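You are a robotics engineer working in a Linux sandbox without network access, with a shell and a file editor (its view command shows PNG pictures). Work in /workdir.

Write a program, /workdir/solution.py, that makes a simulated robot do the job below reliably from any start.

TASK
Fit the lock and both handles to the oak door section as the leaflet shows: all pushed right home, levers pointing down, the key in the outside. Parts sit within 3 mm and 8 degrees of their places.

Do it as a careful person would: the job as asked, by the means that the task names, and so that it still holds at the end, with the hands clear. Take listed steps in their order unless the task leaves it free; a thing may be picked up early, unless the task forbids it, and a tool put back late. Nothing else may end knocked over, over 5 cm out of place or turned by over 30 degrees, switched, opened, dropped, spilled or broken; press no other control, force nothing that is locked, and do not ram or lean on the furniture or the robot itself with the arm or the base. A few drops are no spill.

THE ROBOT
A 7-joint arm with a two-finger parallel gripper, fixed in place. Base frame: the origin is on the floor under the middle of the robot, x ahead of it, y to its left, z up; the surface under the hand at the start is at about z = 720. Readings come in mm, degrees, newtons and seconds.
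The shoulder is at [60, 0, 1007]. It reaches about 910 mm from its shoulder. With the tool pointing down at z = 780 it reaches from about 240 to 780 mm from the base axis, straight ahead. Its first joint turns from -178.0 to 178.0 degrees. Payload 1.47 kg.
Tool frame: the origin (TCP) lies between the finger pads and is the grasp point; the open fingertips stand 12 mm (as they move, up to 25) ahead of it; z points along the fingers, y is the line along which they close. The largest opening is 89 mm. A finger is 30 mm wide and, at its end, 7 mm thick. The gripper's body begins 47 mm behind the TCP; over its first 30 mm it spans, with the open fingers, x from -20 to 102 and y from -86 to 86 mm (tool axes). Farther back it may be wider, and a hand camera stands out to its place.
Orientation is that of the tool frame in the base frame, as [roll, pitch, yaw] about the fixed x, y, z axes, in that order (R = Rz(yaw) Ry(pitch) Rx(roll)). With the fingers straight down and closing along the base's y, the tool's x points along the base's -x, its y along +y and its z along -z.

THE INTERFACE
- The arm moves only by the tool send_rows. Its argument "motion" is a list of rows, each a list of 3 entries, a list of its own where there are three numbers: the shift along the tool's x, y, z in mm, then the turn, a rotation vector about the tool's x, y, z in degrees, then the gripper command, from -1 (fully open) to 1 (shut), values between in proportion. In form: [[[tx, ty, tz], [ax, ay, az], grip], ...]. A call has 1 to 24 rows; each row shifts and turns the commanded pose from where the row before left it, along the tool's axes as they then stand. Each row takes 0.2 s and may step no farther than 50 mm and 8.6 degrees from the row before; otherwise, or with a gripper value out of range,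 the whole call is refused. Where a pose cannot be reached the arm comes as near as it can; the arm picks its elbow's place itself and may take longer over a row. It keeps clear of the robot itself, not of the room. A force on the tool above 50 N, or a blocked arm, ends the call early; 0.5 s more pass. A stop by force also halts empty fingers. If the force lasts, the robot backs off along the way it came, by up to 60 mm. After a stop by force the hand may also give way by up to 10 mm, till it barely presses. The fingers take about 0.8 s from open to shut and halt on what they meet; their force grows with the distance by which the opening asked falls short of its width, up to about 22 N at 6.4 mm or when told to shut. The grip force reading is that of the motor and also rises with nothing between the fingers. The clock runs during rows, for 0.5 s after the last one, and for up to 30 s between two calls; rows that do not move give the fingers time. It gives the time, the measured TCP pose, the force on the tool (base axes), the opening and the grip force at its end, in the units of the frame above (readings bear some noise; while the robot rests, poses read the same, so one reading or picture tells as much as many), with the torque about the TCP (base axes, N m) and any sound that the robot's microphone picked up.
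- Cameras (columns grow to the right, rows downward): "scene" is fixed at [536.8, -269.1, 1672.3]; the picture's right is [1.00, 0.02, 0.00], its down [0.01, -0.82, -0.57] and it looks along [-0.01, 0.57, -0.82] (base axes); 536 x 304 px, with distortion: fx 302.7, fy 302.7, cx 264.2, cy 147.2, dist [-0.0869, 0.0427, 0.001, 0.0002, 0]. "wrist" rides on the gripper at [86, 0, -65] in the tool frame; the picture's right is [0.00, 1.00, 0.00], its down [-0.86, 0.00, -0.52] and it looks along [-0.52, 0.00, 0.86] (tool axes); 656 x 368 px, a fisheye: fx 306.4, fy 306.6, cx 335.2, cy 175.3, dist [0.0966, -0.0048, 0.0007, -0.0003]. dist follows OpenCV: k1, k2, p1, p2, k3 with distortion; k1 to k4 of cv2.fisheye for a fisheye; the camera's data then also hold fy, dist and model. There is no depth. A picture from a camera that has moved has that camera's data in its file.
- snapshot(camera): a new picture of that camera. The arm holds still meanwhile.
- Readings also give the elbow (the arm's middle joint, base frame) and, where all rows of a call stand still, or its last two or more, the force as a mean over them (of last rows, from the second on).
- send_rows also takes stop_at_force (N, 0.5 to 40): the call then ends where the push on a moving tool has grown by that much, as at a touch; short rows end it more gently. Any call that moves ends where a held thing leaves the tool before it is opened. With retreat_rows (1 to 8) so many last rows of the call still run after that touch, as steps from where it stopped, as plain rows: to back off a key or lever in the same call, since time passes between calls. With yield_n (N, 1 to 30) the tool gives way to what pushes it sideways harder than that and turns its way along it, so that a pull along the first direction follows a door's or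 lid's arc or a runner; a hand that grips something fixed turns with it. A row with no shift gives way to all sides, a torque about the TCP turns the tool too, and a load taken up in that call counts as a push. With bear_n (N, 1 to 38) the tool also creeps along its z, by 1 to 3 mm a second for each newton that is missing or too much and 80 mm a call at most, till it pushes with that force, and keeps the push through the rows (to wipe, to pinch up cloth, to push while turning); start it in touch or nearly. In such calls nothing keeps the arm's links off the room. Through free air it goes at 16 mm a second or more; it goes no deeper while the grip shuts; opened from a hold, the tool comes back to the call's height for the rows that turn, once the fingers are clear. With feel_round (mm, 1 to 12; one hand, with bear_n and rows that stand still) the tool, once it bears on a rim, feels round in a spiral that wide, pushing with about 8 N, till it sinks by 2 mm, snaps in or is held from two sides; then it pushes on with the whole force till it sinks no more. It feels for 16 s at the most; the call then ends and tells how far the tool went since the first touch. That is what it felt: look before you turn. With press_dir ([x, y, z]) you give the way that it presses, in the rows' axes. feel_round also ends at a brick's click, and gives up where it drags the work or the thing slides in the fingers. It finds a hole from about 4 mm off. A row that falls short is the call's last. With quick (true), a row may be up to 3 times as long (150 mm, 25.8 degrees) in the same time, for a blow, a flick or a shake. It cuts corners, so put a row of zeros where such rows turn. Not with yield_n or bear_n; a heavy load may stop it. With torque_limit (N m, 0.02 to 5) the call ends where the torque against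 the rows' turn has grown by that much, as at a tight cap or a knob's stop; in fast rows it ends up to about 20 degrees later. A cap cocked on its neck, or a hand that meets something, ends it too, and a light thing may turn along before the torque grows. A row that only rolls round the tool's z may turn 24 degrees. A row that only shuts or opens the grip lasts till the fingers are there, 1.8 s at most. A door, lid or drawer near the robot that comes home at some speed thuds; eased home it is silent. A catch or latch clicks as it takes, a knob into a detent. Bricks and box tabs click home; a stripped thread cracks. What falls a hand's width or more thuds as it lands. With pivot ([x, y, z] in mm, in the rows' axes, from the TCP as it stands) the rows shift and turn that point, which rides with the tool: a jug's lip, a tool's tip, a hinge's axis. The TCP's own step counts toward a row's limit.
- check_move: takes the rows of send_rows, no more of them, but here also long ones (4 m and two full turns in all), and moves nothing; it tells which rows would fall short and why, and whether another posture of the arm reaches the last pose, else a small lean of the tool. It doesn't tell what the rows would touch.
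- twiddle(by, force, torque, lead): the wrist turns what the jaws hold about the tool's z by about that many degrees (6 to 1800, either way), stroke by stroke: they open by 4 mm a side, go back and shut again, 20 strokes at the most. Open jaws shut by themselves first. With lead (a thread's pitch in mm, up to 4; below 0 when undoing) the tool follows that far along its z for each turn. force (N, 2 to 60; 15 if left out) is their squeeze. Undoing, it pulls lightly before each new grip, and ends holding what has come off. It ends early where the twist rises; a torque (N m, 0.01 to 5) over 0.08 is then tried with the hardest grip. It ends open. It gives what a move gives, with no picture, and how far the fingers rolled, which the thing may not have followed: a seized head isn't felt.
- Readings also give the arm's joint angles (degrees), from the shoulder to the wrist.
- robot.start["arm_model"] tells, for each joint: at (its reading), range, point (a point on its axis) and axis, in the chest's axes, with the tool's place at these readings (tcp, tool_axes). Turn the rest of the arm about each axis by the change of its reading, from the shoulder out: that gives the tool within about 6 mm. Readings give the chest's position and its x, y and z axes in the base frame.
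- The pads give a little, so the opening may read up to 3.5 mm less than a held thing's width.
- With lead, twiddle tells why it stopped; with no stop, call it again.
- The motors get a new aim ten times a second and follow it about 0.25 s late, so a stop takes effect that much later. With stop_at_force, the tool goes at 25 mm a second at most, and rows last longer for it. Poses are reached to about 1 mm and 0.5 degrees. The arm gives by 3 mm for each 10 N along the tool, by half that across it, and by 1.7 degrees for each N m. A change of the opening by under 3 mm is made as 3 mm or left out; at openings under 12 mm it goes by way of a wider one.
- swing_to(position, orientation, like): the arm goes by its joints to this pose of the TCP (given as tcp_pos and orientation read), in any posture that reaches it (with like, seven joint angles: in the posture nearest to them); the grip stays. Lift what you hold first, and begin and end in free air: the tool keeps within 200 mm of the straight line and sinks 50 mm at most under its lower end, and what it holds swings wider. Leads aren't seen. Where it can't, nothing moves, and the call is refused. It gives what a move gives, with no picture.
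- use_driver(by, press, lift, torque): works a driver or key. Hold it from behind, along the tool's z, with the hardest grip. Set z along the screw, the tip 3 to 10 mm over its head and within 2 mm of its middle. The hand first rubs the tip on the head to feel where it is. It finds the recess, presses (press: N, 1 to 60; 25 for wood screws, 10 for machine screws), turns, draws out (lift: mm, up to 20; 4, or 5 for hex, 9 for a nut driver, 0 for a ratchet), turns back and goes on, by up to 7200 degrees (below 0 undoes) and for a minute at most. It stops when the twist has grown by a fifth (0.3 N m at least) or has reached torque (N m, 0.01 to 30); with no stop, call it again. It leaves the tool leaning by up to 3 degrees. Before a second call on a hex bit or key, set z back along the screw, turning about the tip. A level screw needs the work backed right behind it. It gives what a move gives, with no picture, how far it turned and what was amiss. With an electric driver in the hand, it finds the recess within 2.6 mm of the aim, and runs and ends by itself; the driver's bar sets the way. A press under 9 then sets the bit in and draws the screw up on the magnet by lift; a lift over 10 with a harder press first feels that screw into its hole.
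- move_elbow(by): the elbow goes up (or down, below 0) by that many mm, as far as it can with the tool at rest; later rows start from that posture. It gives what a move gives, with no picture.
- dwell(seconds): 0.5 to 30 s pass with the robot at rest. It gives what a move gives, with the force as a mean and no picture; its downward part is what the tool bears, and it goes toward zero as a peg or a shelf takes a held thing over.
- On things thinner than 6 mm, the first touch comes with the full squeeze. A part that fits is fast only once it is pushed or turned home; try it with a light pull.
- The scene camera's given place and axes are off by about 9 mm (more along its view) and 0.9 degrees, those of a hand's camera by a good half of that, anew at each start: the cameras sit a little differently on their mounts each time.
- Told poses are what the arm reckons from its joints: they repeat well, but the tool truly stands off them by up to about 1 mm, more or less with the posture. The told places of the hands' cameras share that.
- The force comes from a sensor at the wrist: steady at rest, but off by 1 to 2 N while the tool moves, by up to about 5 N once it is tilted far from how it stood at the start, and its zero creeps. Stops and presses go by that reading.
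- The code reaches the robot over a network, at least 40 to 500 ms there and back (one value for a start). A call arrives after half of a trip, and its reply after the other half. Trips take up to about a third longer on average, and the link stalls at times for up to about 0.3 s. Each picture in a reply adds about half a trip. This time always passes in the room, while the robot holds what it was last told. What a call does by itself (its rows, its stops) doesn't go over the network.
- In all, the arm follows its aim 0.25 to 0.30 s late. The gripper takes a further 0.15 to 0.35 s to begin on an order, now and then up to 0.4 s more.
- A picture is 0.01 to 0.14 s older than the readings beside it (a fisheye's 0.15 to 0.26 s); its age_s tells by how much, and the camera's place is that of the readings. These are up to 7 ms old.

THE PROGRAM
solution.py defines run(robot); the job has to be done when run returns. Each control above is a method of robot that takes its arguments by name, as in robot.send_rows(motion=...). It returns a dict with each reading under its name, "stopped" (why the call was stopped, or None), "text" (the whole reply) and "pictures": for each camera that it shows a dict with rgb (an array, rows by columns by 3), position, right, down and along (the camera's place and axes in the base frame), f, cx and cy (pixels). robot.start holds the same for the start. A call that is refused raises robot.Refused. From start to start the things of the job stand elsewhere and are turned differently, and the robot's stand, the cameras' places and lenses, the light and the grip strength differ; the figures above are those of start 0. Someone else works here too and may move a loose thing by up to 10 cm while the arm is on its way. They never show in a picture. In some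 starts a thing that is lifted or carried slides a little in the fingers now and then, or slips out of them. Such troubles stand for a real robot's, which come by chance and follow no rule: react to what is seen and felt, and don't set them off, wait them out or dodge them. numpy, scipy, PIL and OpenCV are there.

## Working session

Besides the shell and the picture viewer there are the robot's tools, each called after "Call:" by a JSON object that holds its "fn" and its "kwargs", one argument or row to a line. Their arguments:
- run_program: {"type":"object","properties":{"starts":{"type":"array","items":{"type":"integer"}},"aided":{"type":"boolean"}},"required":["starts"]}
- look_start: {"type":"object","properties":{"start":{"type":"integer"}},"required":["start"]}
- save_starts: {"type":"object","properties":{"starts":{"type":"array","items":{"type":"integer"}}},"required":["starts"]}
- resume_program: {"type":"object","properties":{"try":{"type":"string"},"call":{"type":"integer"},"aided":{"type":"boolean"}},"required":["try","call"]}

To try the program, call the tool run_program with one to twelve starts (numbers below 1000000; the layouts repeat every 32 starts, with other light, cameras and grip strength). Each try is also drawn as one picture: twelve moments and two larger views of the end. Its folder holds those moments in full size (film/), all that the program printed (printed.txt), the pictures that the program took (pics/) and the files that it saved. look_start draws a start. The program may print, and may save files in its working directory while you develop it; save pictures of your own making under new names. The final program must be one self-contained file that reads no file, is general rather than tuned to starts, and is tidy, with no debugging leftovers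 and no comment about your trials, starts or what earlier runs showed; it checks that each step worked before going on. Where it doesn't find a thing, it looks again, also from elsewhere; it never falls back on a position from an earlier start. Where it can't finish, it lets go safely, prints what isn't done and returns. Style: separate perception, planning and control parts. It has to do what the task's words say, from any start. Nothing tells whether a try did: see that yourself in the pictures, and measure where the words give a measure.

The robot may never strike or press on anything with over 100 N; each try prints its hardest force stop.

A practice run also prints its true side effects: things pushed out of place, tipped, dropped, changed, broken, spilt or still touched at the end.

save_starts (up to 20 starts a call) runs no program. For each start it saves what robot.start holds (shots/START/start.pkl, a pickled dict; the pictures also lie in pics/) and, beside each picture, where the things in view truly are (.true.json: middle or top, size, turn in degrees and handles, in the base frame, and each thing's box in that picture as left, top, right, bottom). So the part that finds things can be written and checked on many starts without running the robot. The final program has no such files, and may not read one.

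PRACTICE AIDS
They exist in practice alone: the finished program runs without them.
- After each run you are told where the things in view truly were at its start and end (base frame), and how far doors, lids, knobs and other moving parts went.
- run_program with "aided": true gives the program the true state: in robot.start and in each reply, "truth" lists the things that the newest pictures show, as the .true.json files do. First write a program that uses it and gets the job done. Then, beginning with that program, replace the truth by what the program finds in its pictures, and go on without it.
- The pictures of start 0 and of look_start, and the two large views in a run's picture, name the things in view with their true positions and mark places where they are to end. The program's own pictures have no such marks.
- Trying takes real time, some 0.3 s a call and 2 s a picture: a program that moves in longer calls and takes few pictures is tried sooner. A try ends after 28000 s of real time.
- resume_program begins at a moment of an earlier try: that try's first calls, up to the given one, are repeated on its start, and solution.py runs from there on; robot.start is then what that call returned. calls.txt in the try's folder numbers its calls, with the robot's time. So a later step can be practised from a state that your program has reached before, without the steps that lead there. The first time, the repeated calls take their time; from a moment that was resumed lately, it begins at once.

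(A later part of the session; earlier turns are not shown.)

```bash
cd /workdir && cat src/job.py
```

```text
# =============================================================================
# Control: the job
# =============================================================================

TOUCH = 4.0                         # N
PUSHES = 10, 10, 16, 25             # N, for a part that stays out
MOST_FEEDS = 9
MOST_MOVES = 40
MOST_SETBACKS = 5                   # with one part


class Job:
    """Finds the parts, and fits them one by one."""

    def __init__(self, robot):
        self.arm, self.scene, self.load = Arm(robot), Scene(), None
        self.planner = Planner(Kinematics(robot.start), self.arm.mount, self.scene)

    # ---- going and looking ----

    def travel(self, goal):
        """Go to the goal by a free way; whether there is one."""
        load = self.load and (self.load.part.shape, self.load.held)
        obstacles = self.planner.obstacles(self.load and self.load.part)
        if self.planner.gap(self.arm.tool, self.arm.width, obstacles, 0, load) < 0:
            self.arm.slide(raised(self.arm.tool, 40 * Z), 4, TOUCH)
        poses = self.planner.route(self.arm.tool, self.arm.q[6], goal, self.arm.width, obstacles, load)
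        if poses is not None and not self.arm.follow(poses):
            raise Setback("the arm was stopped on its way")
        self.feel_load()
        return poses is not None

    def go_to(self, goal):
        if not self.travel(goal):
            raise Setback("there is no free way")

    def look_from(self, poses):
        return [self.arm.picture() for T in poses if self.travel(T)]

    def survey(self):
        """Find the door, set the camera's place by it, and find all else."""
        pictures = []
        for views, spots in self.planner.door_searches():
            views = list(views)
            if views and not pictures:
                self.arm.swing(views[0], self.planner.postures(views[:1])[0][0])
            pictures += self.look_from(views)
            if self.scene.find_door(spots, pictures):
                break
        else:
            raise Setback("the door section is not to be seen")
        pictures += self.look_from(self.planner.bench_views(0))
        self.scene.calibrate(pictures)
        self.scene.find_missing(pictures, self.scene.door.centre, BENCH_RADIUS)
        self.scene.calibrate(pictures + self.look_from(self.planner.door_views((-1, 1))))

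    def search(self, round_number):
        """Look over the whole bench again, each round from other places."""
        pictures = self.look_from(self.planner.bench_views(round_number))
        self.scene.review(pictures, self.scene.door.centre, BENCH_RADIUS)
        self.scene.map_bench(pictures)
        self.scene.find_missing(pictures, self.scene.door.centre, BENCH_RADIUS)

    def examine(self, thing, count):
        """Look closely at this thing and its neighbours, and more widely for any that are gone."""
        centre = thing.centre
        pictures = self.look_from(self.planner.views_round(thing, count))
        if self.scene.review(pictures, centre, 130):
            pictures += self.look_from(self.planner.wide_views(centre))
            self.scene.review(pictures, centre, 250)
            self.scene.find_missing(pictures, centre, 200)
            raise Setback("something is not where it was")

    # ---- holding ----

    def feel_load(self):
        if self.load and abs(self.arm.width - self.load.contact.width) > 3.5:
            self.lose_load()

    def lose_load(self):
        part, self.load = self.load.part, None
        self.scene.items.remove(part)
        raise Setback(f"the {part.kind.name} slipped from the fingers")

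    def watch_load(self):
        """Take a picture, and see in it how the load sits in the fingers."""
        self.feel_load()
        picture, part = self.arm.picture(), self.load.part
        self.load.see(picture.in_tool_frame(self.scene.without(part)))
        part.T = picture.tool @ self.load.held
        return picture

    def held_grip(self):
        return Grip(self.load.contact, inv(self.load.held), 0.0, self.load.exact)

    def pick(self, part, move):
        take, grip = move.take, move.grip
        self.arm.open_to(take.opening)
        self.go_to(raised(take.tool, APPROACH * take.away))
        try:
            for gap, step in ((20, 4), (0, 1.0)):
                if not self.scene.confirm(part, self.arm.picture()):
                    raise Setback(f"the {part.kind.name} is not where it was")
                goal = raised(part.T @ grip.tool, gap * take.away)
                if not self.arm.slide(goal, step, TOUCH) and gap_between(self.arm.tool, goal)[0] > 2.5:
                    raise Setback(f"the hand met something on its way to the {part.kind.name}")
            self.scene.confirm(part, self.arm.picture())
            load = Load(part, grip, self.arm.tool)
            self.arm.open_to(0)
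            if abs(self.arm.width - grip.width) > 2.5:
                raise Setback(f"the fingers did not close right on the {part.kind.name}")
            load.see(self.arm.picture().in_tool_frame(self.scene.without(part)))
            if not self.arm.slide(raised(self.arm.tool, self.scene.lift_needed(part) * Z), 4, 14):
                raise Setback(f"the {part.kind.name} does not come up")
        except Setback:
            self.let_go(take)
            raise
        self.load = load
        self.watch_load()

    def let_go(self, stance):
        self.load = None
        self.arm.open_to(stance.opening)
        self.arm.slide(raised(self.arm.tool, 12 * stance.away), 3)
        self.arm.slide(raised(self.arm.tool, (APPROACH - 12) * stance.away), 12)

    def park(self):
        """Put the load away, and make good whatever it has pushed out of place."""
        self.watch_load()
        move = self.planner.parking(self.load.part, self.held_grip())
        with contextlib.suppress(Setback):
            if move is not None:
                self.put(move)
        if self.load:
            self.set_down()
        if self.scene.fitted():
            self.make_good((-1, 1))

    def set_down(self):
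        """Lower the load onto a free spot of the bench, however it comes to lie."""
        part = self.load.part
        any(self.travel(T) for T in self.planner.over_free_spots(part, self.load.held))
        height = apply(self.arm.tool @ self.load.held, part.shape.outline)[:, 2].min() - self.scene.height
        self.arm.slide(raised(self.arm.tool, -(height + 10) * Z), 1.5, TOUCH)
        part.T = self.arm.tool @ self.load.held
        self.let_go(Stance(self.arm.tool, Z, self.arm.width + 12, 0))

    # ---- putting in ----

    def sound(self, site):
        """Touch the door's top with the load's leading end, which tells its height better than a picture."""
        load, touches = self.load, []
        for resting, point in self.planner.soundings(load.part.kind, site):
            if not touches:
                self.go_to(raised(resting, 16 * Z) @ inv(load.held))
                self.watch_load()
            self.arm.slide(raised(resting, 3 * Z) @ inv(load.held), 2, TOUCH)
            touches.append((self.arm.touch_down(8, 0.6), point))
            self.arm.slide(raised(self.arm.tool, 8 * Z), 4)
        self.arm.slide(raised(self.arm.tool, -30 * site.way), 10)
        load.touches = [] if any(tool is None for tool, _ in touches) else touches

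    def aim(self, site):
        """Look at the load and the site; where the load has to go, by the arm's own reckoning."""
        picture, load = self.watch_load(), self.load
        told = picture.tool
        target = told @ inv(self.scene.register(picture, site.base)) @ self.scene.target(load.part, site, picture)
        if load.touches and site.sideways:
            heights = [apply(inv(self.scene.door.T) @ tool @ load.held, point)[2] for tool, point in load.touches]
            roll = np.degrees((heights[0] - heights[-1]) / (2 * FITTINGS[load.part.kind].pegs or 1))
            target = nudged(target, site.way, 0, np.mean(heights) - (target - site.T)[2, 3], roll)
        return target

    def approach(self, site):
        """Bring the load right before its site; where it has to go."""
        for _ in range(4):
            if site.sideways:
                self.sound(site)
            self.go_to(raised(site.T, -(site.depth + 24) * site.way) @ inv(self.load.held))
            self.lead(self.aim(site), site, site.depth + 5, 4)
            target = self.aim(site)
            if self.load.touches or not site.sideways:
                return target
            self.lead(target, site, site.depth + 24, 4, None)
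        raise Setback(f"the {self.load.part.kind.name} doesn't stay put in the fingers")

    def short_of(self, target, site):
        return (target - self.arm.tool @ self.load.held)[:3, 3] @ site.way

    def lead(self, target, site, short, step, force=TOUCH):
        """Lead the load to this far short of the target; how far short it comes to be."""
        self.arm.slide(raised(target, -short * site.way) @ inv(self.load.held), step, force)
        return self.short_of(target, site)

    def feed(self, target, site, short, end):
        """Lead the load on from this far short of the target, slowly at first; how far short it comes to be."""
        for goal, step in ((max(end, short - 12), 0.6), (end, 1.2)):
            if short > goal and (short := self.lead(target, site, goal, step)) > goal + 1:
                break
        return short

    def work_in(self, site, end, enough):
        """Lead the load in; how far short it comes to be. A lead-in moves it as it pushes; on a rim it feels round."""
        aim, short = self.approach(site), site.depth + 5
        offset, feels = np.zeros(3), itertools.cycle(FEELS)
        feel = next(feels)
        for _ in range(MOST_FEEDS if site.depth else 1):
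            target = nudged(raised(aim, offset), site.way, *feel)
            self.lead(target, site, short, 1.0, None)
            unloaded = self.arm.force
            short = self.feed(target, site, short, end)
            if enough <= short < 15 and FITTINGS[self.load.part.kind].pegs:
                self.arm.feel_in(site.way, 2, 10)
                return self.short_of(target, site)
            if short < enough:
                break
            push = self.arm.force - unloaded
            sideways = push - (push @ site.way) * site.way
            if np.linalg.norm(sideways) > 0.6 and np.linalg.norm(offset + 0.6 * unit(sideways)) < 3:
                offset = offset + 0.6 * unit(sideways)
            else:
                feel = next(feels)
            short = self.lead(target, site, short + 2.5, 1.5, None)
            self.watch_load()
        return short

    def put(self, move):
        """Bring the load to its site, and let it go once it is borne there; whether that worked.

        The spindle slides more easily than the first lever goes on, so that lever is pressed home while it bears on it.
        """
        site, part = move.site, self.load.part
        end, enough = (-1.5, 3) if site.home is None else (move.leave.short, FITTINGS[part.kind].most_short + 1.5)
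        lever = part.kind is LEVER and site.home is not None
        first_lever = lever and self.scene.unfitted(LEVER) == 2
        for _ in range(2):
            short = self.work_in(site, 15, 17) if first_lever else self.work_in(site, end, enough)
            if first_lever and short < 17 and self.arm.touch_down(6, 2) is not None or lever and short < enough:
                self.arm.press(raised(self.arm.tool, (short - end + 3) * (site.way + 0.04 * first_lever * Z)), 10)
                short = self.short_of(site.T, site)
            if short < enough and (not site.sideways or self.arm.touch_down(6, 1.5) is not None):
                self.feel_load()
                self.scene.place(part, site, max(short, 0))
                self.let_go(move.leave)
                return True
            self.arm.slide(raised(self.arm.tool, (self.short_of(site.T, site) - site.depth - 24) * site.way), 3)
        return False

    def push(self, part, way, force):
        """Push a part that is in the door towards its home, with the fingers."""
        opening, above, start, end = self.planner.pushing(part, way)
        self.arm.open_to(opening)
        self.go_to(above)
        picture = self.arm.picture()
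        bias = picture.tool.copy() @ inv(self.scene.register(picture, self.scene.door))
        if self.arm.slide(bias @ start, 4, TOUCH):
            self.arm.press(bias @ end, force)
            part.T = self.scene.home_of(part)
            self.arm.slide(bias @ raised(end, -10 * way), 5)
        self.arm.slide(raised(self.arm.tool, APPROACH * Z), 15)

    def make_good(self, sides):
        """Look at the door from these sides, and push home whatever stands out; whether all is home."""
        pushes = Counter()
        while proud := self.scene.inspect(self.look_from(self.planner.door_views(sides))):
            carriers = [part for part in proud if part.kind.through]        # other parts ride on these
            if any(pushes[part] == len(PUSHES) for part in proud):
                return False
            for part in carriers or proud:
                self.push(part, self.scene.way_home(part), PUSHES[pushes[part]])
                pushes[part] += 1
            sides = (-1, 1)
        return True

    def advance(self, part):
        """Move the part once: into the door, or to where it can be taken better."""
        self.examine(part, 3)
        move = self.planner.next_move(part)
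        if move is None:
            raise Setback(f"there is no way to take the {part.kind.name}")
        if move.site.base in self.scene.of(*BOARDS):
            self.examine(Thing(part.shape, move.site.T), 2)
        self.pick(part, move)
        move = self.planner.carry_on(part, self.held_grip(), move)
        if move is None:
            raise Setback(f"the {part.kind.name} sits badly in the fingers")
        if not self.put(move):
            raise Setback(f"the {part.kind.name} does not go in")
        if part.home is not None:
            self.push(part, move.site.way, 10)
            self.make_good(self.scene.sides_of(move.site.way) if part.kind.anchor is None else (-1, 1))

    def next_step(self):
        """The kinds of part that the first unfinished step still needs."""
        return next(filter(None, ([kind for kind in kinds if self.scene.unfitted(kind)] for kinds in STEPS)), [])

    def assemble(self):
        """Work through the steps, going back to one that has come undone; whether all is home in the end."""
        setbacks, searches = Counter(), itertools.count(1)
        for _ in range(MOST_MOVES):
            kinds = self.next_step()
            loose = [part for part in self.scene.of(*kinds) if part.home is None]
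            part = min(loose, key=lambda part: (setbacks[part], kinds.index(part.kind)), default=None)
            if setbacks[part] >= MOST_SETBACKS:
                break
            try:
                if self.load:
                    self.park()
                elif part:
                    self.advance(part)
                elif kinds:
                    self.search(next(searches))
                elif self.make_good((-1, 1)) and not self.next_step():
                    return True
            except (Setback, self.arm.robot.Refused) as setback:
                print(f"Trying again: {setback}.")
                setbacks[part] += 1
        return False

    def withdraw(self):
        """Leave nothing in the hand, and the hand clear."""
        with contextlib.suppress(Setback, self.arm.robot.Refused):
            if self.load:
                self.set_down()
            self.travel(raised(self.arm.tool, max(0, self.scene.height + 330 - self.arm.tool[2, 3]) * Z))

    def run(self):
        done = False
        try:
            self.survey()
            done = self.assemble()
        except (Setback, self.arm.robot.Refused) as setback:
            print(f"Giving up: {setback}.")
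        finally:
            self.withdraw()
            undone = [kind.name for kinds in STEPS for kind in kinds for _ in range(self.scene.unfitted(kind))]
            print("All parts are fitted and home." if done else
                  f"Not fitted: {', '.join(undone)}." if undone else "Not all parts could be pushed right home.")


def run(robot):
    Job(robot).run()
```

```bash
cd /workdir && cat src/plan.py
```

```text
# =============================================================================
# Planning: free paths, views, and how to move a part
# =============================================================================

ARM_RADIUS = 58.0
APPROACH = 60.0                     # length of the straight way to and from a grip
LEAST_GAP = 0.9
REGRIP_COST = 3.0
OVERHANG = 6.0                      # of a part's leading end, when it is to touch the door's top


def raised(T, offset):
    """The pose moved by this offset in the base frame."""
    return shift(offset) @ T


def steepness(poses):
    """The angles between the tool's z and straight down."""
    return np.degrees(np.arccos(np.clip(-poses[..., 2, 2], -1, 1)))


def in_steps(A, B, length, angle):
    """Poses from A, left out, to B in even steps that are no larger than these."""
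    count = max(1, int(np.ceil(np.max(np.divide(gap_between(A, B), (length, angle))))))
    return [blend(A, B, k / count) for k in range(1, count + 1)]


def runs_to_ends(poses):
    """For each pose of a path, how far it is along the path from the start and from the end."""
    run = np.cumsum([0] + [np.dot(gap_between(A, B), (1, 1.5)) for A, B in zip(poses, poses[1:])])
    return run, run[-1] - run


def refined(poses, least):
    """The path in steps that shrink to this length towards its ends."""
    room = np.minimum(*runs_to_ends(poses))
    steps = least + 0.3 * np.minimum(room[:-1], room[1:])
    return poses[:1] + [T for A, B, step in zip(poses, poses[1:], steps) for T in in_steps(A, B, step, step / 1.5)]


def nudged(T, way, sideways, upwards, roll):
    """The pose moved across the way, and rolled about it."""
    about = frame(T[:3, 3], Z if abs(way[2]) < 0.7 else T[:3, 1], way)
    return about @ twist((upwards, sideways, 0, 0, 0, roll)) @ inv(about) @ T


class Site:
    """A place for a part on a base, if any, reached straight along way; it meets something from depth short of it on."""

    def __init__(self, local, base=None, way=-Z, depth=0.0, cost=0.0, home=None):
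        self.local, self.base, self.way, self.depth, self.cost, self.home = local, base, way, depth, cost, home

    @property
    def T(self):
        return self.local if self.base is None else self.base.T @ self.local

    @property
    def sideways(self):
        return abs(self.way[2]) < 0.7


class Stance:
    """The tool's pose where it takes or leaves a part, and the way by which the open hand comes or goes."""

    def __init__(self, tool, away, opening, cost, short=0.0):
        self.tool, self.away, self.opening, self.cost, self.short = tool, away, opening, cost, short


class Move:
    """A part taken with a grip and left at a site."""

    def __init__(self, grip, take, site, leave, cost):
        self.grip, self.take, self.site, self.leave, self.cost = grip, take, site, leave, cost


class Planner:
    """Finds ways for the arm among the things of the scene."""

    def __init__(self, kinematics, mount, scene):
        self.kinematics, self.mount, self.scene = kinematics, mount, scene
        column = Shape().prism(arc((0, 0), 80, count=13)[:-1], -270, 80).prism(arc((0, 0), 175, count=13)[:-1], -400, -264)
        self.body = Thing(column, shift(kinematics.shoulder))

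    def obstacles(self, *left_out):
        return [*self.scene.without(*left_out), *self.scene.walls]

    def postures(self, poses, near=None):
        """Postures for the poses, and whether the arm takes them with ease."""
        q, reached = self.kinematics.inverse(np.array(poses), near)
        return q, reached & (q[:, 1] > -32) & (np.abs(q[:, 2]) < 60) & (q[:, 5] > 12) & (np.abs(q[:, 6]) < 170)

    def gap(self, tool, opening, obstacles, limit, load=None):
        """The least gap, up to limit, from the obstacles and the bench to the hand and its load."""
        hand = Thing(hand_shape(round(opening)), tool)
        for thing in [hand] if load is None else [hand, Thing(load[0], tool @ load[1])]:
            limit = min(limit, apply(thing.T, thing.shape.outline)[:, 2].min() - self.scene.height)
            for obstacle in (*obstacles, self.body):
                limit = thing.clearance(obstacle, limit) if limit > -1 else limit
        return limit

    def arm_gap(self, q, obstacles, limit):
        """The least gap, up to limit, from the obstacles and the bench to the forearm in these postures."""
        joints = self.kinematics.forward(q)[1].swapaxes(0, 1)
        axis = np.r_[np.linspace(joints[3], joints[5], 9), np.linspace(joints[5], joints[6], 3)].reshape(-1, 3)
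        gaps = [obstacle.distance(axis, ARM_RADIUS + limit + 1) for obstacle in obstacles]
        return min(limit, min([axis[:, 2].min() - self.scene.height, *gaps]) - ARM_RADIUS)

    def arm_is_free(self, poses, obstacles, least_gap=5):
        q, reached = self.postures(poses)
        return reached.all() and self.arm_gap(q, obstacles, least_gap) >= least_gap

    # ---- paths ----

    def route(self, start, roll, goal, opening, obstacles, load=None):
        """Tool poses that lead freely from start, with the last joint at roll, to the goal; None if there are none."""
        end, reached = self.postures([goal])
        near = np.array([[*self.kinematics.seed(start[None])[0, :6], roll], end[0]])
        for caution in (1, 0.25) if reached[0] else ():
            for tops in self.tops(start, goal, lambda T: self.gap(T, opening, obstacles, 30, load)):
                ends, reached = self.kinematics.inverse(tops, near)
                if (reached[0] or gap_between(start, tops[0])[0] < 1) and (self.postures(tops[1:])[1][0] if caution == 1 else reached[1]):
                    sweep = np.linspace(*ends, int(np.abs(ends[1] - ends[0]).max() / 4) + 2)
                    middle = list(self.kinematics.forward(sweep)[0])
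                    poses = [start, *in_steps(start, tops[0], 25, 6), *middle[1:-1], tops[1], *in_steps(tops[1], goal, 25, 6)]
                    if self.is_free(poses, opening, obstacles, load, caution):
                        return refined(poses, 10 * caution ** 0.5)[1:]
        return None

    def tops(self, start, goal, room):
        """Yield pairs of poses over the start and the goal: right over them, nearer to the robot, and where there is most room."""
        def inward(T, pull):
            outward = (T[:3, 3] - self.kinematics.shoulder) * (1, 1, 0)
            return -np.clip(np.linalg.norm(outward) - 420, 0, pull) * unit(outward)

        def roomiest(T):
            return max((70 * level(angle) for angle in range(0, 360, 45)),
                       key=lambda lean: min(room(raised(T, share * (lean + 200 * Z))) - 25 * share for share in (0.1, 0.2, 0.35, 0.5, 0.7)))

        for pull in (0, 70, 160, None):
            leans = [roomiest(T) if pull is None else inward(T, pull) for T in (start, goal)]
            for height in self.scene.height + np.array([0, 130, 200, 270, 340, 420])[int(gap_between(start, goal)[0] > 100):]:
                yield np.array([raised(T, max(0, height - T[2, 3]) * Z + lean) for T, lean in zip((start, goal), leans)])

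    def is_free(self, poses, opening, obstacles, load, caution):
        """Whether a path keeps clear of everything, the more so the farther it is from its ends."""
        q, reached = self.kinematics.inverse(np.array(poses))
        reached[0] = True
        if self.arm_gap(q[reached], obstacles, 4) < self.arm_gap(q[:1], obstacles, 6) - 2:
            return False
        poses = refined(poses, 4)
        needs = np.clip(0.15 * caution * np.minimum(*runs_to_ends(poses)) - 1, -0.5, 20 * caution ** 0.5)
        order = np.argsort(np.arange(len(poses)) * 0.618 % 1)
        return all(self.gap(poses[k], opening, obstacles, needs[k], load) >= needs[k] for k in order)

    # ---- views ----

    def viewpoint(self, target, side, slant, distance):
        """The tool's pose from which the camera sees the target just clear of the fingers.

        The camera stands towards the heading side from the target, slant degrees off the vertical.
        """
        sight = self.mount.T[:3, :3] @ apply(turn(X, 8), Z)
        T = frame((0, 0, 0), level(side), -Z) @ turn(Y, np.degrees(np.arctan2(-sight[0], sight[2])) - slant)
        return raised(T, target - apply(T, self.mount.T[:3, 3] + distance * sight))

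    def views(self, target, options, least_gap=25):
        """Of the options (side, slant, distance), in their order, the tool poses that are reached and free."""
        poses, obstacles = [self.viewpoint(target, *option) for option in options], self.obstacles()
        for T, q, reached in zip(poses, *self.postures(poses)):
            if reached and self.arm_gap(q, obstacles, self.gap(T, FULL_OPENING, obstacles, least_gap)) >= least_gap:
                yield T

    def one_view_each(self, wishes):
        """For each (target, side, slant, distance) the view asked for, or one much like it."""
        changes = sorted(itertools.product((0, -20, 20), (0, -9, 9, -18, 18)), key=lambda change: np.abs(change) @ (1, 2.1))
        for target, side, slant, distance in wishes:
            yield from itertools.islice(self.views(target, [(side + a, slant + b, distance + 1.5 * abs(b)) for a, b in changes]), 1)

    def door_searches(self):
        """Rounds of views from high over the bench, each with the spots at which the door may stand."""
        base = self.kinematics.shoulder * (1, 1, 0) + BENCH_HEIGHT * Z
        spots = spots_round(base, 700)
        for sides in ((55, 25, -5), (-35, 10, 40, 80), (110, -65)):
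            yield self.one_view_each((base + 500 * level(side), side, 2, 500) for side in sides), spots[cdist(spots, [base])[:, 0] > 300]

    def bench_views(self, round_number):
        """A near and a far row of views along the bench; they differ from round to round."""
        ahead, stagger = heading(self.scene.foot[:3, 0]), (0, 50, -50)[round_number % 3]
        rows = [(-70, y, 14) for y in (-340, -120, 120, 340)] + [(150, y, -14) for y in (340, 120, -120, -340)]
        return self.one_view_each((apply(self.scene.foot, (x - abs(stagger), y + stagger, 0)), ahead - stagger / 2, slant, 405)
                                  for x, y, slant in rows)

    def door_views(self, sides):
        """Two close views of each of these sides of the door."""
        ahead = heading(self.scene.door.T[:3, 0])
        return self.one_view_each((apply(self.scene.door.T, (x, 30 * side, -50)), ahead + side * swing, slant, distance)
                                  for side in sides for x, swing, slant, distance in ((-10, 115, 32, 235), (10, 62, 50, 215)))

    def wide_views(self, centre):
        ahead = heading(centre - self.kinematics.shoulder)
        return self.one_view_each((centre, ahead + swing, slant, 390) for swing, slant in ((-70, 18), (0, -10), (70, 18)))

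    def views_round(self, item, count):
        """Tool poses for close looks at the item from different sides."""
        options = itertools.product(range(0, 360, 30), (-25, -5, 15, 35), (200, 270))
        points, others = apply(item.T, item.shape.points), self.scene.without(item)
        poses = list(self.views(item.centre, list(options), 35))
        eyes = np.array([apply(T, self.mount.T[:3, 3]) for T in poses]).reshape(-1, 3)
        shown = np.array([1 - np.any([other.hides(eye, points) for other in others], 0).mean() for eye in eyes])
        worth, chosen = 3 * shown - np.linalg.norm(eyes - item.centre, axis=1) / 200 - steepness(np.array(poses)) / 100, []
        for _ in range(min(count, len(poses))):
            spread = cdist(unit(eyes - item.centre), unit(eyes[chosen] - item.centre)).min(1, initial=0.9)
            chosen.append(np.argmax(worth + 2 * spread))
        return sorted((poses[k] for k in chosen), key=lambda T: wrap(heading(T[:, 0]) - heading(item.centre)))

    # ---- moving parts ----

    def stance(self, tool, part, width, openings, obstacles):
        """The best way for the open hand to or from a part that it holds with the tool at this pose."""
        tight, best = self.gap(tool, width, obstacles, 4), None
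        for opening, away in itertools.product(openings, (-tool[:3, 2], Z)) if tight > LEAST_GAP else ():
            opening, gap = min(opening, FULL_OPENING), tight
            poses = [raised(tool, length * away) for length in (0, 8, 20, 38, APPROACH)]
            for T in poses:
                if gap > LEAST_GAP:
                    gap = Thing(hand_shape(round(opening)), T).clearance(part, self.gap(T, opening, obstacles, gap))
            cost = (4 - gap) / 2.5 + (openings[0] - opening) / 30
            if gap > LEAST_GAP and (best is None or cost < best.cost - 0.05) and self.arm_is_free(poses[::4], obstacles):
                best = Stance(tool, away, opening, cost)
            if best is not None and gap >= tight - 0.1:
                break
        return best

    def taking(self, part, grip, obstacles):
        tool = part.T @ grip.tool
        way_up = [raised(tool, share * self.scene.lift_needed(part) * Z) for share in (0.3, 0.6, 1)]
        stance = self.stance(tool, part, grip.width, (grip.width + 16, grip.width + 9), obstacles)
        free = stance and all(self.gap(T, grip.width, obstacles, 1) >= 1 for T in way_up) and self.arm_is_free(way_up[-1:], obstacles)
        return stance if free else None

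    def leaving(self, kind, grip, site, obstacles):
        most_short = FITTINGS[kind].most_short if site.home is not None else 0
        for short in np.arange(max(0, most_short - 24), most_short + 0.1, 1.0):
            T = raised(site.T, -short * site.way)
            if short == most_short or self.gap(T @ grip.tool, grip.width, obstacles, 1.5) >= 1.5:
                break
        stance = self.stance(T @ grip.tool, Thing(kind.shape, T), grip.width, (grip.width + 9,), obstacles)
        way_in = [raised(site.T @ grip.tool, -length * site.way) for length in np.linspace(short + 4, site.depth + 20, 4)]
        if stance is None or any(self.gap(T, grip.width, obstacles, 1) < 1 for T in way_in) or not self.arm_is_free(way_in[-1:], obstacles):
            return None
        stance.short, stance.cost = short, stance.cost + short / max(most_short, 1)
        return stance

    def strain(self, tools, widths):
        """The cost of these tool poses, by their steepness and a low wrist; endless where the hand would dip into the bench."""
        up, corners = tools[:, 2, :3], np.concatenate([solid.corners for solid in hand_shape(0).solids[6:]])
        tips = up[:, 2] * fingertip(widths) - np.abs(up[:, 0]) * PAD_HALF - np.abs(up[:, 1]) * (widths / 2 + 7.5)
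        clear = tools[:, 2, 3] + np.minimum(tips, (up @ corners.T).min(1)) > self.scene.height + LEAST_GAP
        wrist = tools[:, 2, 3] - WRIST_LENGTH * up[:, 2] - self.scene.height
        return np.where(clear & (steepness(tools) < 100), (steepness(tools) / 45) ** 2 + (130 - wrist).clip(0) / 20, np.inf)

    def pairs(self, part, sites, grips, held):
        """Yield (least cost, site, grip) for all that the arm reaches, the cheapest first."""
        tools, widths = np.array([grip.tool for grip in grips]), np.array([grip.width for grip in grips])
        costs = np.array([grip.cost for grip in grips]) + (0 if held else self.strain(part.T @ tools, widths))
        usable, taken = np.flatnonzero(np.isfinite(costs)), {}
        ends = np.array([site.T @ tools[usable] for site in sites])
        costs = np.array([costs[usable] + site.cost + self.strain(poses, widths[usable]) for site, poses in zip(sites, ends)])
        costs[np.einsum("sgij,j,si->sg", ends[..., :3, :3], self.mount.T[:3, 3], [site.way for site in sites]) > 20] = np.inf
        order = np.transpose(np.unravel_index(np.argsort(costs, None)[:np.isfinite(costs).sum()], costs.shape))
        while len(order):
            new = [k for k in set(order[:100, 1]) if k not in taken]
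            if new:
                taken.update(zip(new, held | self.postures(part.T @ tools[usable[new]])[1]))
                order = order[[taken.get(k, True) for k in order[:, 1]]]
                continue
            batch, order = order[:100], order[100:]
            for s, k in batch[self.postures(ends[batch[:, 0], batch[:, 1]])[1]]:
                yield costs[s, k], sites[s], grips[usable[k]]

    def best_move(self, part, sites, grips, obstacles, held, rivals, onward=lambda site: 0):
        """The cheapest of the first few ways to bring the part to one of the sites; onward tells the cost from a site on."""
        take = lru_cache(None)(lambda grip: None if held else self.taking(part, grip, obstacles))
        moves, rests = [], {}
        for cost, site, grip in itertools.islice(self.pairs(part, sites, grips, held), 2500) if sites and grips else ():
            if len(moves) >= rivals or len(rests) > 24:
                break
            if (held or take(grip)) and np.isfinite(rests.get(site, 0)):
                leave = self.leaving(part.kind, grip, site, obstacles)
                if leave and site not in rests:
                    rests[site] = onward(site)
                if leave and np.isfinite(rests[site]):
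                    moves.append(Move(grip, take(grip), site, leave, cost + leave.cost + rests[site] + (0 if held else take(grip).cost)))
        return min(moves, key=lambda move: move.cost, default=None)

    def homes(self, kind):
        """The sites in the door that still lack a part of this kind."""
        door, taken = self.scene.door, [item.home for item in self.scene.of(kind)]
        return [Site(home @ twin, door, sign * (door.T @ home)[:3, :3] @ kind.entry, FITTINGS[kind].depth, home=k)
                for k, home in enumerate(self.scene.homes(kind)) if k not in taken
                for twin in kind.twins for sign in (1, -1)[:1 + kind.through]]

    def vacant(self, part, sites):
        others = [other for other in self.scene.without(part) if other.kind in PARTS + LEAFLETS]
        return [site for site in sites if all(Thing(part.shape, site.T).clearance(other, 6) >= 6 for other in others)]

    def bench_sites(self, part, attitudes):
        """Sites at free spots of the bench; the later spots and attitudes count for less."""
        return self.vacant(part, [Site(shift(spot) @ T, cost=0.1 * n + 0.3 * (k // 2))
                                  for n, spot in enumerate(self.scene.free_spots(part, 3))
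                                  for k, attitude in enumerate(attitudes) for T in resting(part.shape, [attitude], 30)])

    def stations(self, part):
        """Sites where the part can be set down to be taken anew, this time as it has to be held."""
        kind, sites = part.kind, []
        if kind in (PLATE, ROSE):
            return self.bench_sites(part, [turn(Y, roll) @ twin for roll in (0, -20, 20, -40, 40) for twin in kind.twins])
        if kind not in (LOCK, LEVER):
            return self.open_sites(part)
        for board in self.scene.of(*BOARDS):
            sites += [Site(T, board, depth=58 if kind is LEVER else 28) for T in board.kind.holders.get(kind, ())]
        if kind is LOCK and not self.scene.fitted():
            sites += [Site(shift(0, 0, 6.5) @ turn(Z, a) @ turn(X, b) @ shift(0, 0, 35), self.scene.door, cost=1.0)
                      for a in (0, 180) for b in (-90, 90)]
        return self.vacant(part, sites)

    def open_sites(self, part):
        """Sites where the part would lie as it does now, but with room all round."""
        return self.bench_sites(part, [max(part.kind.attitudes, key=lambda attitude: attitude[2, :3] @ part.T[2, :3])])

    def next_move(self, part, grip=None, stops=2, at=None):
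        """The part's next move on its way into the door, with so many stops at most; None if there is none.

        grip is the one in which it is held by now; at is a pose for a rough plan from there.
        """
        held, start, obstacles = grip is not None, part if at is None else Item(part.kind, at), self.obstacles(part)
        grips, rough = [grip] if held else FITTINGS[part.kind].grips, at is not None
        move = self.best_move(start, self.homes(part.kind), [grip for grip in grips if grip.exact], obstacles, held, 1 if rough else 30)
        for later, sites in enumerate((self.stations, self.open_sites)[:stops]):
            def onward(site):
                rest = self.next_move(part, None, later, site.T)
                return np.inf if rest is None else rest.cost + REGRIP_COST

            if move is None or move.cost > (2 * later + 1) * (REGRIP_COST + 2):
                detour = self.best_move(start, sites(part), grips, obstacles, held, 1 if rough else (8, 2)[later], onward)
                move = min(filter(None, (move, detour)), key=lambda move: move.cost, default=None)
        return move

    def carry_on(self, part, grip, move):
        """The move as planned, with the grip as it has turned out; failing that, a new one."""
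        obstacles = self.obstacles(part)
        return self.best_move(part, [move.site], [grip], obstacles, True, 1) or self.next_move(part, grip)

    def parking(self, part, grip):
        """A move that leaves the held part where it stands or lies securely, or None."""
        return self.best_move(part, self.stations(part) + self.open_sites(part), [grip], self.obstacles(part), True, 8)

    def over_free_spots(self, part, held):
        """Poses of the tool, pointing down, that hold the part a little over free spots of the bench."""
        for spot, swing in itertools.product(self.scene.free_spots(part, 3), (0, 60, -60)):
            T = frame(spot, level(heading(spot) + swing), -Z)
            outline = apply(T @ held, part.shape.outline)
            yield raised(T, spot - np.r_[outline[:, :2].mean(0), outline[:, 2].min() - APPROACH])

    def soundings(self, kind, site):
        """Poses of the part with its leading end, or each peg in turn, on the door's top; with each, the point that touches."""
        fitting, door = FITTINGS[kind], self.scene.door.T
        up, across = door[:3, 2], np.cross(site.way, door[:3, 2])
        for side in (-1, 1) if fitting.pegs else (0,):
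            foot = side * fitting.pegs * across - OVERHANG / 2 * site.way
            point = apply(inv(site.T), site.T[:3, 3] + fitting.front * site.way - fitting.sole * up + foot)
            T = nudged(site.T, site.way, 0, 0, 8 * side)
            yield raised(T, door[:3, 3] + (OVERHANG - 22) * site.way + foot - apply(T, point)), point

    def pushing(self, part, way):
        """The opening, and the tool's poses over, before and at the end of a push that brings the part home.

        A lever hangs on the spindle so that it would take that along; a push that rises lifts it free.
        """
        fitting, home, slack = FITTINGS[part.kind], self.scene.home_of(part), self.scene.slack(part)
        back = apply(home, fitting.back * (1, np.sign(way @ home[:3, 1]) if part.kind.through else 1, 1))
        tip, run = fingertip(fitting.straddle), max((home - part.T)[:3, 3] @ way, 0) + (4 if part.kind is LEVER else 8)
        if part.kind is LOCK:
            end = frame(back + tip * Z, home[:3, 0] + home[:3, 1], -Z)
        else:
            end = frame(back - PAD_HALF * way + (tip - 5) * Z, -way, -Z)
        rise = 0.15 if self.scene.unfitted(LEVER) else min(1.5, 20 / run)
        course = way + (part.kind is LEVER and not slack) * rise * Z
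        start, beyond = raised(end, -run * course), 0 if slack or part.kind.through or part.kind is KEY else 3
        return fitting.straddle, raised(start, 45 * Z), start, raised(end, (beyond - slack) * course)
```

```bash
cd /workdir && cat src/scene.py
```

```text
# =============================================================================
# Perception: what stands where
# =============================================================================

BENCH_HEIGHT = 720.0                # roughly; the door's foot tells it better
SURE = 0.38                         # the least support with which a thing counts as seen
GONE = 0.25                         # with less, a thing is no longer there
HOME_TOLERANCE = 1.5
MOST_SLACK = 2.1
SPINDLE_PLAY = 2.3                  # degrees, in the lock's hub
GAUGE_LENGTHS = 0, -3, 3, -7, 7, -12, 12, -20, 20
SEATED = (2, 2, 0.4, 3, 3, 4)        # how far a part in a holder may be from where the holder has it
BENCH_CELL = 10.0
BENCH_RADIUS = 600.0                # the parts lie this near the door
SLIPS = [(0, 0, 0), (0, 4, 0), (0, 9, 0), (4, 0, 0), (-4, 0, 0), (0, 0, 9), (0, 0, -9)]     # along, across, round
REACH = 880.0                       # nothing farther from the base axis can be picked up


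def best_of(items):
    return max(items, key=lambda item: item.support, default=None)


class Scene:
    """The door, the bench top, and the things that have been found."""

    def __init__(self):
        self.door, self.items, self.bench, self.walls = None, [], np.zeros((0, 3)), []

    def without(self, *items):
        return [item for item in self.items if item not in items]

    def of(self, *kinds):
        return [item for item in self.items if item.kind in kinds]

    @property
    def foot(self):
        """The door's frame, lowered to the bench."""
        return self.door.T @ shift(0, 0, -DOOR_HEIGHT)

    @property
    def height(self):
        return BENCH_HEIGHT if self.door is None else self.foot[2, 3]

    def fitted(self):
        return [item for item in self.items if item.home is not None]

    def lift_needed(self, part):
        """How far the part has to rise to be clear of a holder."""
        return 75.0 if part.kind is LEVER and part.T[2, 2] > 0.7 else 45.0

    def free_spots(self, part, count):
        """Points of the bench, apart from each other, with the most room round them for the part."""
        points = self.bench[np.abs(np.linalg.norm(self.bench[:, :2], axis=1) - 550) < 190][::5]
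        radius = np.linalg.norm(points[:, :2], axis=1)
        room = np.min([cdist(points[:, :2], apply(item.T, item.shape.outline[::3])[:, :2]).min(1) for item in self.without(part)], 0)
        inland = (cdist(points, self.bench) < part.shape.radius + 25).sum(1) * BENCH_CELL ** 2 / (np.pi * (part.shape.radius + 25) ** 2)
        worth, spots = np.minimum(room, part.shape.radius + 70) + 200 * inland - 0.25 * np.abs(radius - 520), []
        for _ in range(count):
            spots.append(np.r_[points[np.argmax(worth), :2], self.height])
            worth[np.linalg.norm(points - spots[-1], axis=1) < 90] = -np.inf
        return spots

    def weigh(self, item, pictures, others, give=None):
        """Fit the item to the pictures that show it best, and note their support; give starts with the item's y, levelled."""
        large = item.shape.radius > 150
        views = best_pictures(item.centre[None], pictures, others, 8 if large else 5)[0]
        if views:
            fit([item], views, others, give or ((20, 20, 6, 1, 1, 10) if large else (10, 10, 4, 8, 8, 12)),
                (12, 6, 3) if large else (8, 4, 2.5), frame(item.centre, item.T[:3, 1] + 1e-6 * X, Z))
        item.support = support(item, views, others) * min(1, 0.6 + 0.2 * len(views)) if views else 0.0
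        return item

    def polish(self, item, pictures, others, give=None):
        """Weigh the item, and its look-alike poses too; it takes the best of them."""
        self.weigh(item, pictures, others, give)
        for _ in range(3):
            rivals = [self.weigh(Item(item.kind, item.T @ doubt), pictures, others, give) for doubt in item.kind.doubts]
            rival = best_of(rival for rival in rivals if rival.support > item.support + 0.01 and self.has_room(rival, others))
            if rival is None:
                break
            item.T, item.support = rival.T, rival.support
        return item

    def seek(self, kind, spots, pictures, others):
        """The best borne out thing of this kind near the spots that is clear of the others, or None."""
        for picture in pictures:
            picture.explain(others)
        found = [self.weigh(Item(kind, T), pictures, others) for T in search(kind.shape, kind.rests, spots, pictures, others)]
        found = sorted((item for item in found if self.has_room(item, others)), key=lambda item: -item.support)
        found = [self.polish(item, pictures, others) for item in found[:4] if item.support > found[0].support - 0.1]
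        return best_of(item for item in found if self.has_room(item, others))

    def settle(self, part):
        """Put a part that is seen to all but touch the bench right onto it."""
        gap = apply(part.T, part.shape.outline)[:, 2].min() - self.height
        if part.home is None and -5 < gap < 2:
            part.T = shift(0, 0, -gap) @ part.T

    def has_room(self, item, others):
        outline = apply(item.T, item.shape.outline)
        middle = outline[np.linalg.norm(outline - item.centre, axis=1) < 45]
        sunk = item.kind in PARTS and np.any(middle[:, 2] < self.foot[2, 3] - 5)
        return not sunk and all(item.clearance(other, 0) > -6 for other in others)

    def find_door(self, spots, pictures):
        door = self.seek(DOOR, spots, pictures, [])
        if door is not None and door.support > 0.25:
            self.door, self.items = door, [door]
        return self.door is not None

    def calibrate(self, pictures):
        """Fix the door's pose and the camera's place on the hand together."""
        for _ in range(2):
            self.polish(self.door, pictures, [])
            fit([self.door], pictures, [], (10, 10, 10, 1, 1, 5), (10, 6, 4, 2.5, 2), mount_give=(6, 6, 6, 1, 1, 1))
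        self.door.support = support(self.door, pictures)

    def map_bench(self, pictures):
        """Find the points round the door where the pictures show bare bench top."""
        steps = np.arange(-700, 701, BENCH_CELL)
        local = np.array([(a, b, 0) for a, b in itertools.product(steps, steps)])
        points = apply(self.foot, local)
        tones = np.array([np.where(picture.visible(points, self.items)[:, None],
                                   picture.sample(picture.project(points)[None])[0], np.nan) for picture in pictures])
        hues = np.dstack([np.log(tones[..., :1] + 15) / 15, tones[..., 1:] / (tones[..., :1] + 15)])
        usual = np.nanmedian(hues[:, self.door.shape.solids[2].distance(local - DOOR_HEIGHT * Z) < 60], (0, 1))
        votes = (np.abs(hues - usual).max(2) < 0.06).sum(0)
        bare = (votes > 0.6 * np.isfinite(tones[..., 0]).sum(0)).reshape(len(steps), -1).astype(np.uint8)
        bare = cv2.morphologyEx(bare, cv2.MORPH_OPEN, np.ones((3, 3)))
        patches = cv2.connectedComponents(cv2.dilate(bare, np.ones((5, 5))))[1] * bare
        self.bench = np.unique(np.r_[self.bench, points[patches.ravel() == np.bincount(patches[patches > 0]).argmax()]], axis=0)
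        self.put_up_walls()

    def put_up_walls(self):
        """Bar the room beside the bench, which hasn't been looked at."""
        local = apply(inv(self.foot), self.bench)
        self.walls = [Thing(Shape().box(local[:, 0].min() + 100, 600, y, y + side * 60, 0, 600, edges=False), self.foot)
                      for side, y in ((-1, local[:, 1].min() - 80), (1, local[:, 1].max() + 80))]

    def resting_spots(self, centre, radius):
        """Spots round the centre, on the bench and on the boards, near which a part could lie."""
        spots = spots_round(np.r_[centre[:2], self.foot[2, 3]], radius)
        spots = spots[np.linalg.norm(spots[:, :2], axis=1) < REACH]
        on_bench = np.array([np.any(np.abs(self.bench - spot).max(1) < CELL) for spot in spots])
        on_board = np.array([any(board.distance(spot[None], CELL) < CELL / 2 for board in self.of(DOOR, *BOARDS)) for spot in spots])
        return np.r_[spots[on_bench], spots[on_board] + BOARD_THICKNESS * Z]

    def lacks(self, kind):
        return len(self.of(kind)) < max(1, len(kind.homes))

    def unfitted(self, kind):
        """How many homes of this kind are still empty."""
        return len(kind.homes) - sum(item.kind is kind for item in self.fitted())

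    def keep(self, item, least=SURE):
        if item is not None and item.support > least:
            self.items.append(item)
        return item in self.items

    def find_missing(self, pictures, centre, radius):
        """Search these pictures for all that isn't known: boards, leaflets, parts in their holders, loose parts."""
        for kind in filter(self.lacks, BOARDS + LEAFLETS):
            self.keep(self.seek(kind, spots_round(np.r_[centre[:2], self.foot[2, 3]], radius + 100), pictures, self.items), 0.48)
        if not len(self.bench):
            self.map_bench(pictures)
        for board in self.of(*BOARDS):
            for kind, poses in board.kind.holders.items():
                if self.lacks(kind):
                    held = [self.weigh(Item(kind, board.T @ T), pictures, self.items, SEATED) for T in poses]
                    best = self.polish(best_of(held), pictures, self.items, SEATED)
                    self.keep(best if self.has_room(best, self.without(board)) else None)
        for kind in PARTS:
            while self.lacks(kind) and self.keep(self.seek(kind, self.resting_spots(centre, radius), pictures, self.items), 0.3):
                pass

    def shows(self, item, pictures, share):
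        """In how many of the pictures this share of the item is in view."""
        points, count = apply(item.T, item.shape.points), 0
        for picture in pictures:
            front = points[~item.hides(picture.eye, points)]
            near = np.linalg.norm(item.centre - picture.eye) < 550
            count += near and picture.visible(front, self.without(item)).mean() > share
        return count

    def refit(self, item, pictures):
        """Fit a loose thing anew; a part is taken to rest level unless the pictures clearly say otherwise."""
        kind, others = item.kind, self.without(item)
        if kind not in PARTS:
            return self.polish(item, pictures, others, (4, 4, 1.5, 0.3, 0.3, 2))
        free = self.polish(Item(kind, item.T), pictures, others, (4, 4, 3, 6, 6, 6))
        flat = best_of(self.polish(Item(kind, T), pictures, others, (4, 4, 1, 6 if kind.wheel and abs(T[2, 1]) < 0.1 else 0.1, 0.1, 6))
                       for T in kind.levelled(item.T) + kind.levelled(free.T))
        best = flat if flat is not None and flat.support > free.support - 0.05 else free
        item.T, item.support = best.T, best.support
        self.settle(item)
        return item

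    def review(self, pictures, centre, radius):
        """Fit the loose things near the centre to new pictures; forget those that are gone, and return them."""
        gone = []
        for item in self.of(*BOARDS, *LEAFLETS) + self.of(*PARTS):
            near = item.home is None and item.distance(centre[None], radius) < radius
            views = best_pictures(item.centre[None], pictures, self.without(item), 8)[0] if near else []
            if self.shows(item, views, 0.6 if item.kind in PARTS else 0.4) >= 2 and self.refit(item, views).support < GONE:
                gone.append(item)
                self.items.remove(item)
        return gone

    def confirm(self, part, picture):
        """Fit a part that is about to be taken to a close picture; whether it is still there."""
        seen = Item(part.kind, part.T)
        fit([seen], [picture], self.without(part), (0.7, 0.7, 0.3, 0.2, 0.2, 0.4), (8, 4, 2.5))
        part.support = edge_support(seen, [picture], self.without(part))
        if part.support > GONE:
            part.T = seen.T
        return part.support > GONE

    def register(self, picture, base):
        """Correct the picture's tool pose by the door or a board in it, and return that pose."""
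        if base is not None:
            items = [base, *self.fitted()] if base is self.door else [base]
            body = [Thing(item.shape, item.T) for item in items]
            give = (0.8, 0.8, 0.8, 0.12, 0.12, 0.12) if base is self.door else (1.5, 1.5, 0.8, 0.15, 0.15, 0.4)
            fit(body, [picture], self.without(*items), give, (6, 3, 2), shift(picture.tool[:3, 3]))
            picture.move_to(base.T @ inv(body[0].T) @ picture.tool)
        return picture.tool

    def homes(self, kind):
        """The kind's homes in the door's frame. A spindle that bears just one lever tips within its play."""
        levers, hub = [item.home for item in self.fitted() if item.kind is LEVER], SPINDLE.homes[0]
        tilt = SPINDLE_PLAY * (levers.count(0) - levers.count(1)) * (kind in (SPINDLE, LEVER))
        return [hub @ turn(X, tilt) @ inv(hub) @ home for home in kind.homes]

    def home_of(self, part):
        return self.door.T @ self.homes(part.kind)[part.home]

    def target(self, part, site, picture):
        """The part's pose at the site, moved sideways along with what it goes on or into, as the picture shows that."""
        for anchor in self.of(part.kind.anchor) if site.home is not None else ():
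            end = anchor.shape.outline[:, 1].max() * -np.sign(site.way @ anchor.T[:3, 1]) * Y
            seen, sideways = Thing(anchor.shape, anchor.T), self.door.T[:3, 0]
            give = (0.2, 0.5, 0.1, 1.0, 0.1, 1.0) if anchor.kind is SPINDLE else (0.3, 0.5, 0.1, 0.1, 0.1, 0.1)
            fit([seen], [picture], self.without(anchor), give, (4, 2), anchor.T)
            offset = apply(seen.T, end) - apply(self.home_of(anchor), end)
            return shift((offset @ sideways) * sideways + (part.kind is KEY) * (offset @ site.way) * site.way) @ site.T
        return site.T

    def place(self, part, site, short):
        part.home = site.home
        part.T = shift(-short * site.way) @ (site.T if site.home is None else self.home_of(part))

    def sides_of(self, way):
        """The door's sides, -1 outside and 1 inside, that show a part which went in this way."""
        return (1,) if way @ self.door.T[:3, 1] < -0.5 else (-1,)

    def way_home(self, part):
        """The direction from a part in the door towards its home."""
        axis = self.home_of(part)[:3, :3] @ part.kind.entry
        return -axis if part.kind.through and (self.home_of(part) - part.T)[:3, 3] @ axis < 0 else axis

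    def shortfall(self, part):
        return (self.home_of(part) - part.T)[:3, 3] @ self.way_home(part)

    def slack(self, part):
        """How far from home the part is best left: two levers that move as one with the spindle share a small gap."""
        shares = [self.shortfall(lever) / 2 for lever in self.fitted() if lever.kind is part.kind is LEVER]
        return sum(shares) if len(shares) == 2 and 0.6 < sum(shares) < MOST_SLACK else 0.0

    def gauge(self, part, pictures):
        """See how far a part in the door stands from its home."""
        home, others, entry = self.home_of(part), self.without(part), part.kind.entry
        rivals = [Item(part.kind, part.T)] + [Item(part.kind, home @ shift(length * entry)) for length in GAUGE_LENGTHS]
        swing = (2, 1.5, 1) if part.kind is LEVER else (0.3, 0.3, 0.3)
        for rival in rivals:
            fit([rival], pictures, others, np.r_[0.3 + 2.5 * np.abs(entry), swing], (6, 3, 2), rival.T)
            rival.support = edge_support(rival, pictures, others) + 0.02 * (rival is rivals[0])
        best = best_of(rivals)
        part.T, part.support = home @ shift((apply(inv(home), best.T[:3, 3]) @ entry) * entry), best.support

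    def inspect(self, pictures):
        """Gauge the parts in the door that the pictures show, and forget those that have come off; those that aren't home."""
        for picture in pictures:
            self.register(picture, self.door)
        gauged = []
        for part in self.fitted():
            if self.shows(part, pictures, 0.04 if part.kind.through else 0.15):
                self.gauge(part, pictures)
                if part.support < GONE and part.kind not in (LOCK, CYLINDER, SPINDLE) and self.shows(part, pictures, 0.3):
                    self.items.remove(part)
                else:
                    gauged.append(part)
        return [part for part in gauged if self.shortfall(part) > max(HOME_TOLERANCE, self.slack(part) + 0.6)]


class Load:
    """A part between the pads. Its pose in the tool frame follows from where it lay and from the pictures since."""

    def __init__(self, part, grip, tool):
        self.part, self.contact, self.exact = part, grip.contact, grip.exact
        self.held = self.guess = grip.contact.seated(inv(tool) @ part.T)
        self.views, self.touches = [], []       # a touch is the tool's pose when a point of the part met the door's top

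    def fitted(self, T, slip, views, give, reaches):
        line = T[:3, :3] @ self.contact.line
        about = frame(apply(T, self.contact.point), line, np.cross(line, Y))
        item = Item(self.part.kind, about @ twist((slip[0], 0, slip[1], 0, slip[2], 0)) @ inv(about) @ T)
        fit([item], views, [], give, reaches, about)
        item.support = edge_support(item, views[-1:])
        return item

    def see(self, view):
        """Take in a new picture, given in the tool frame; whether the part has slid."""
        earlier, roll = self.views[-3:], 0.1 if self.contact.flat or self.part.kind is ROSE else 1.0
        steady = self.fitted(self.guess, SLIPS[0], [*earlier, view], (0.5, 0.2, 0.3, roll, 0.3, 0.2), (5, 3, 2))
        self.held, self.views, self.part.support = steady.T, [*earlier, view], steady.support
        if not earlier:
            return False
        slid = best_of(self.fitted(steady.T, slip, [view], (3, 0.2, 3, 4 * roll, 6, 0.2), (12, 6, 3, 2)) for slip in SLIPS)
        gain, loss = slid.support - steady.support, edge_support(steady, earlier) - edge_support(slid, earlier)
        if gain < 0.04 or gain + loss < 0.16:
            return False
        self.held = self.guess = slid.T
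        self.views, self.touches, self.part.support = [view], [], slid.support
        return True
```

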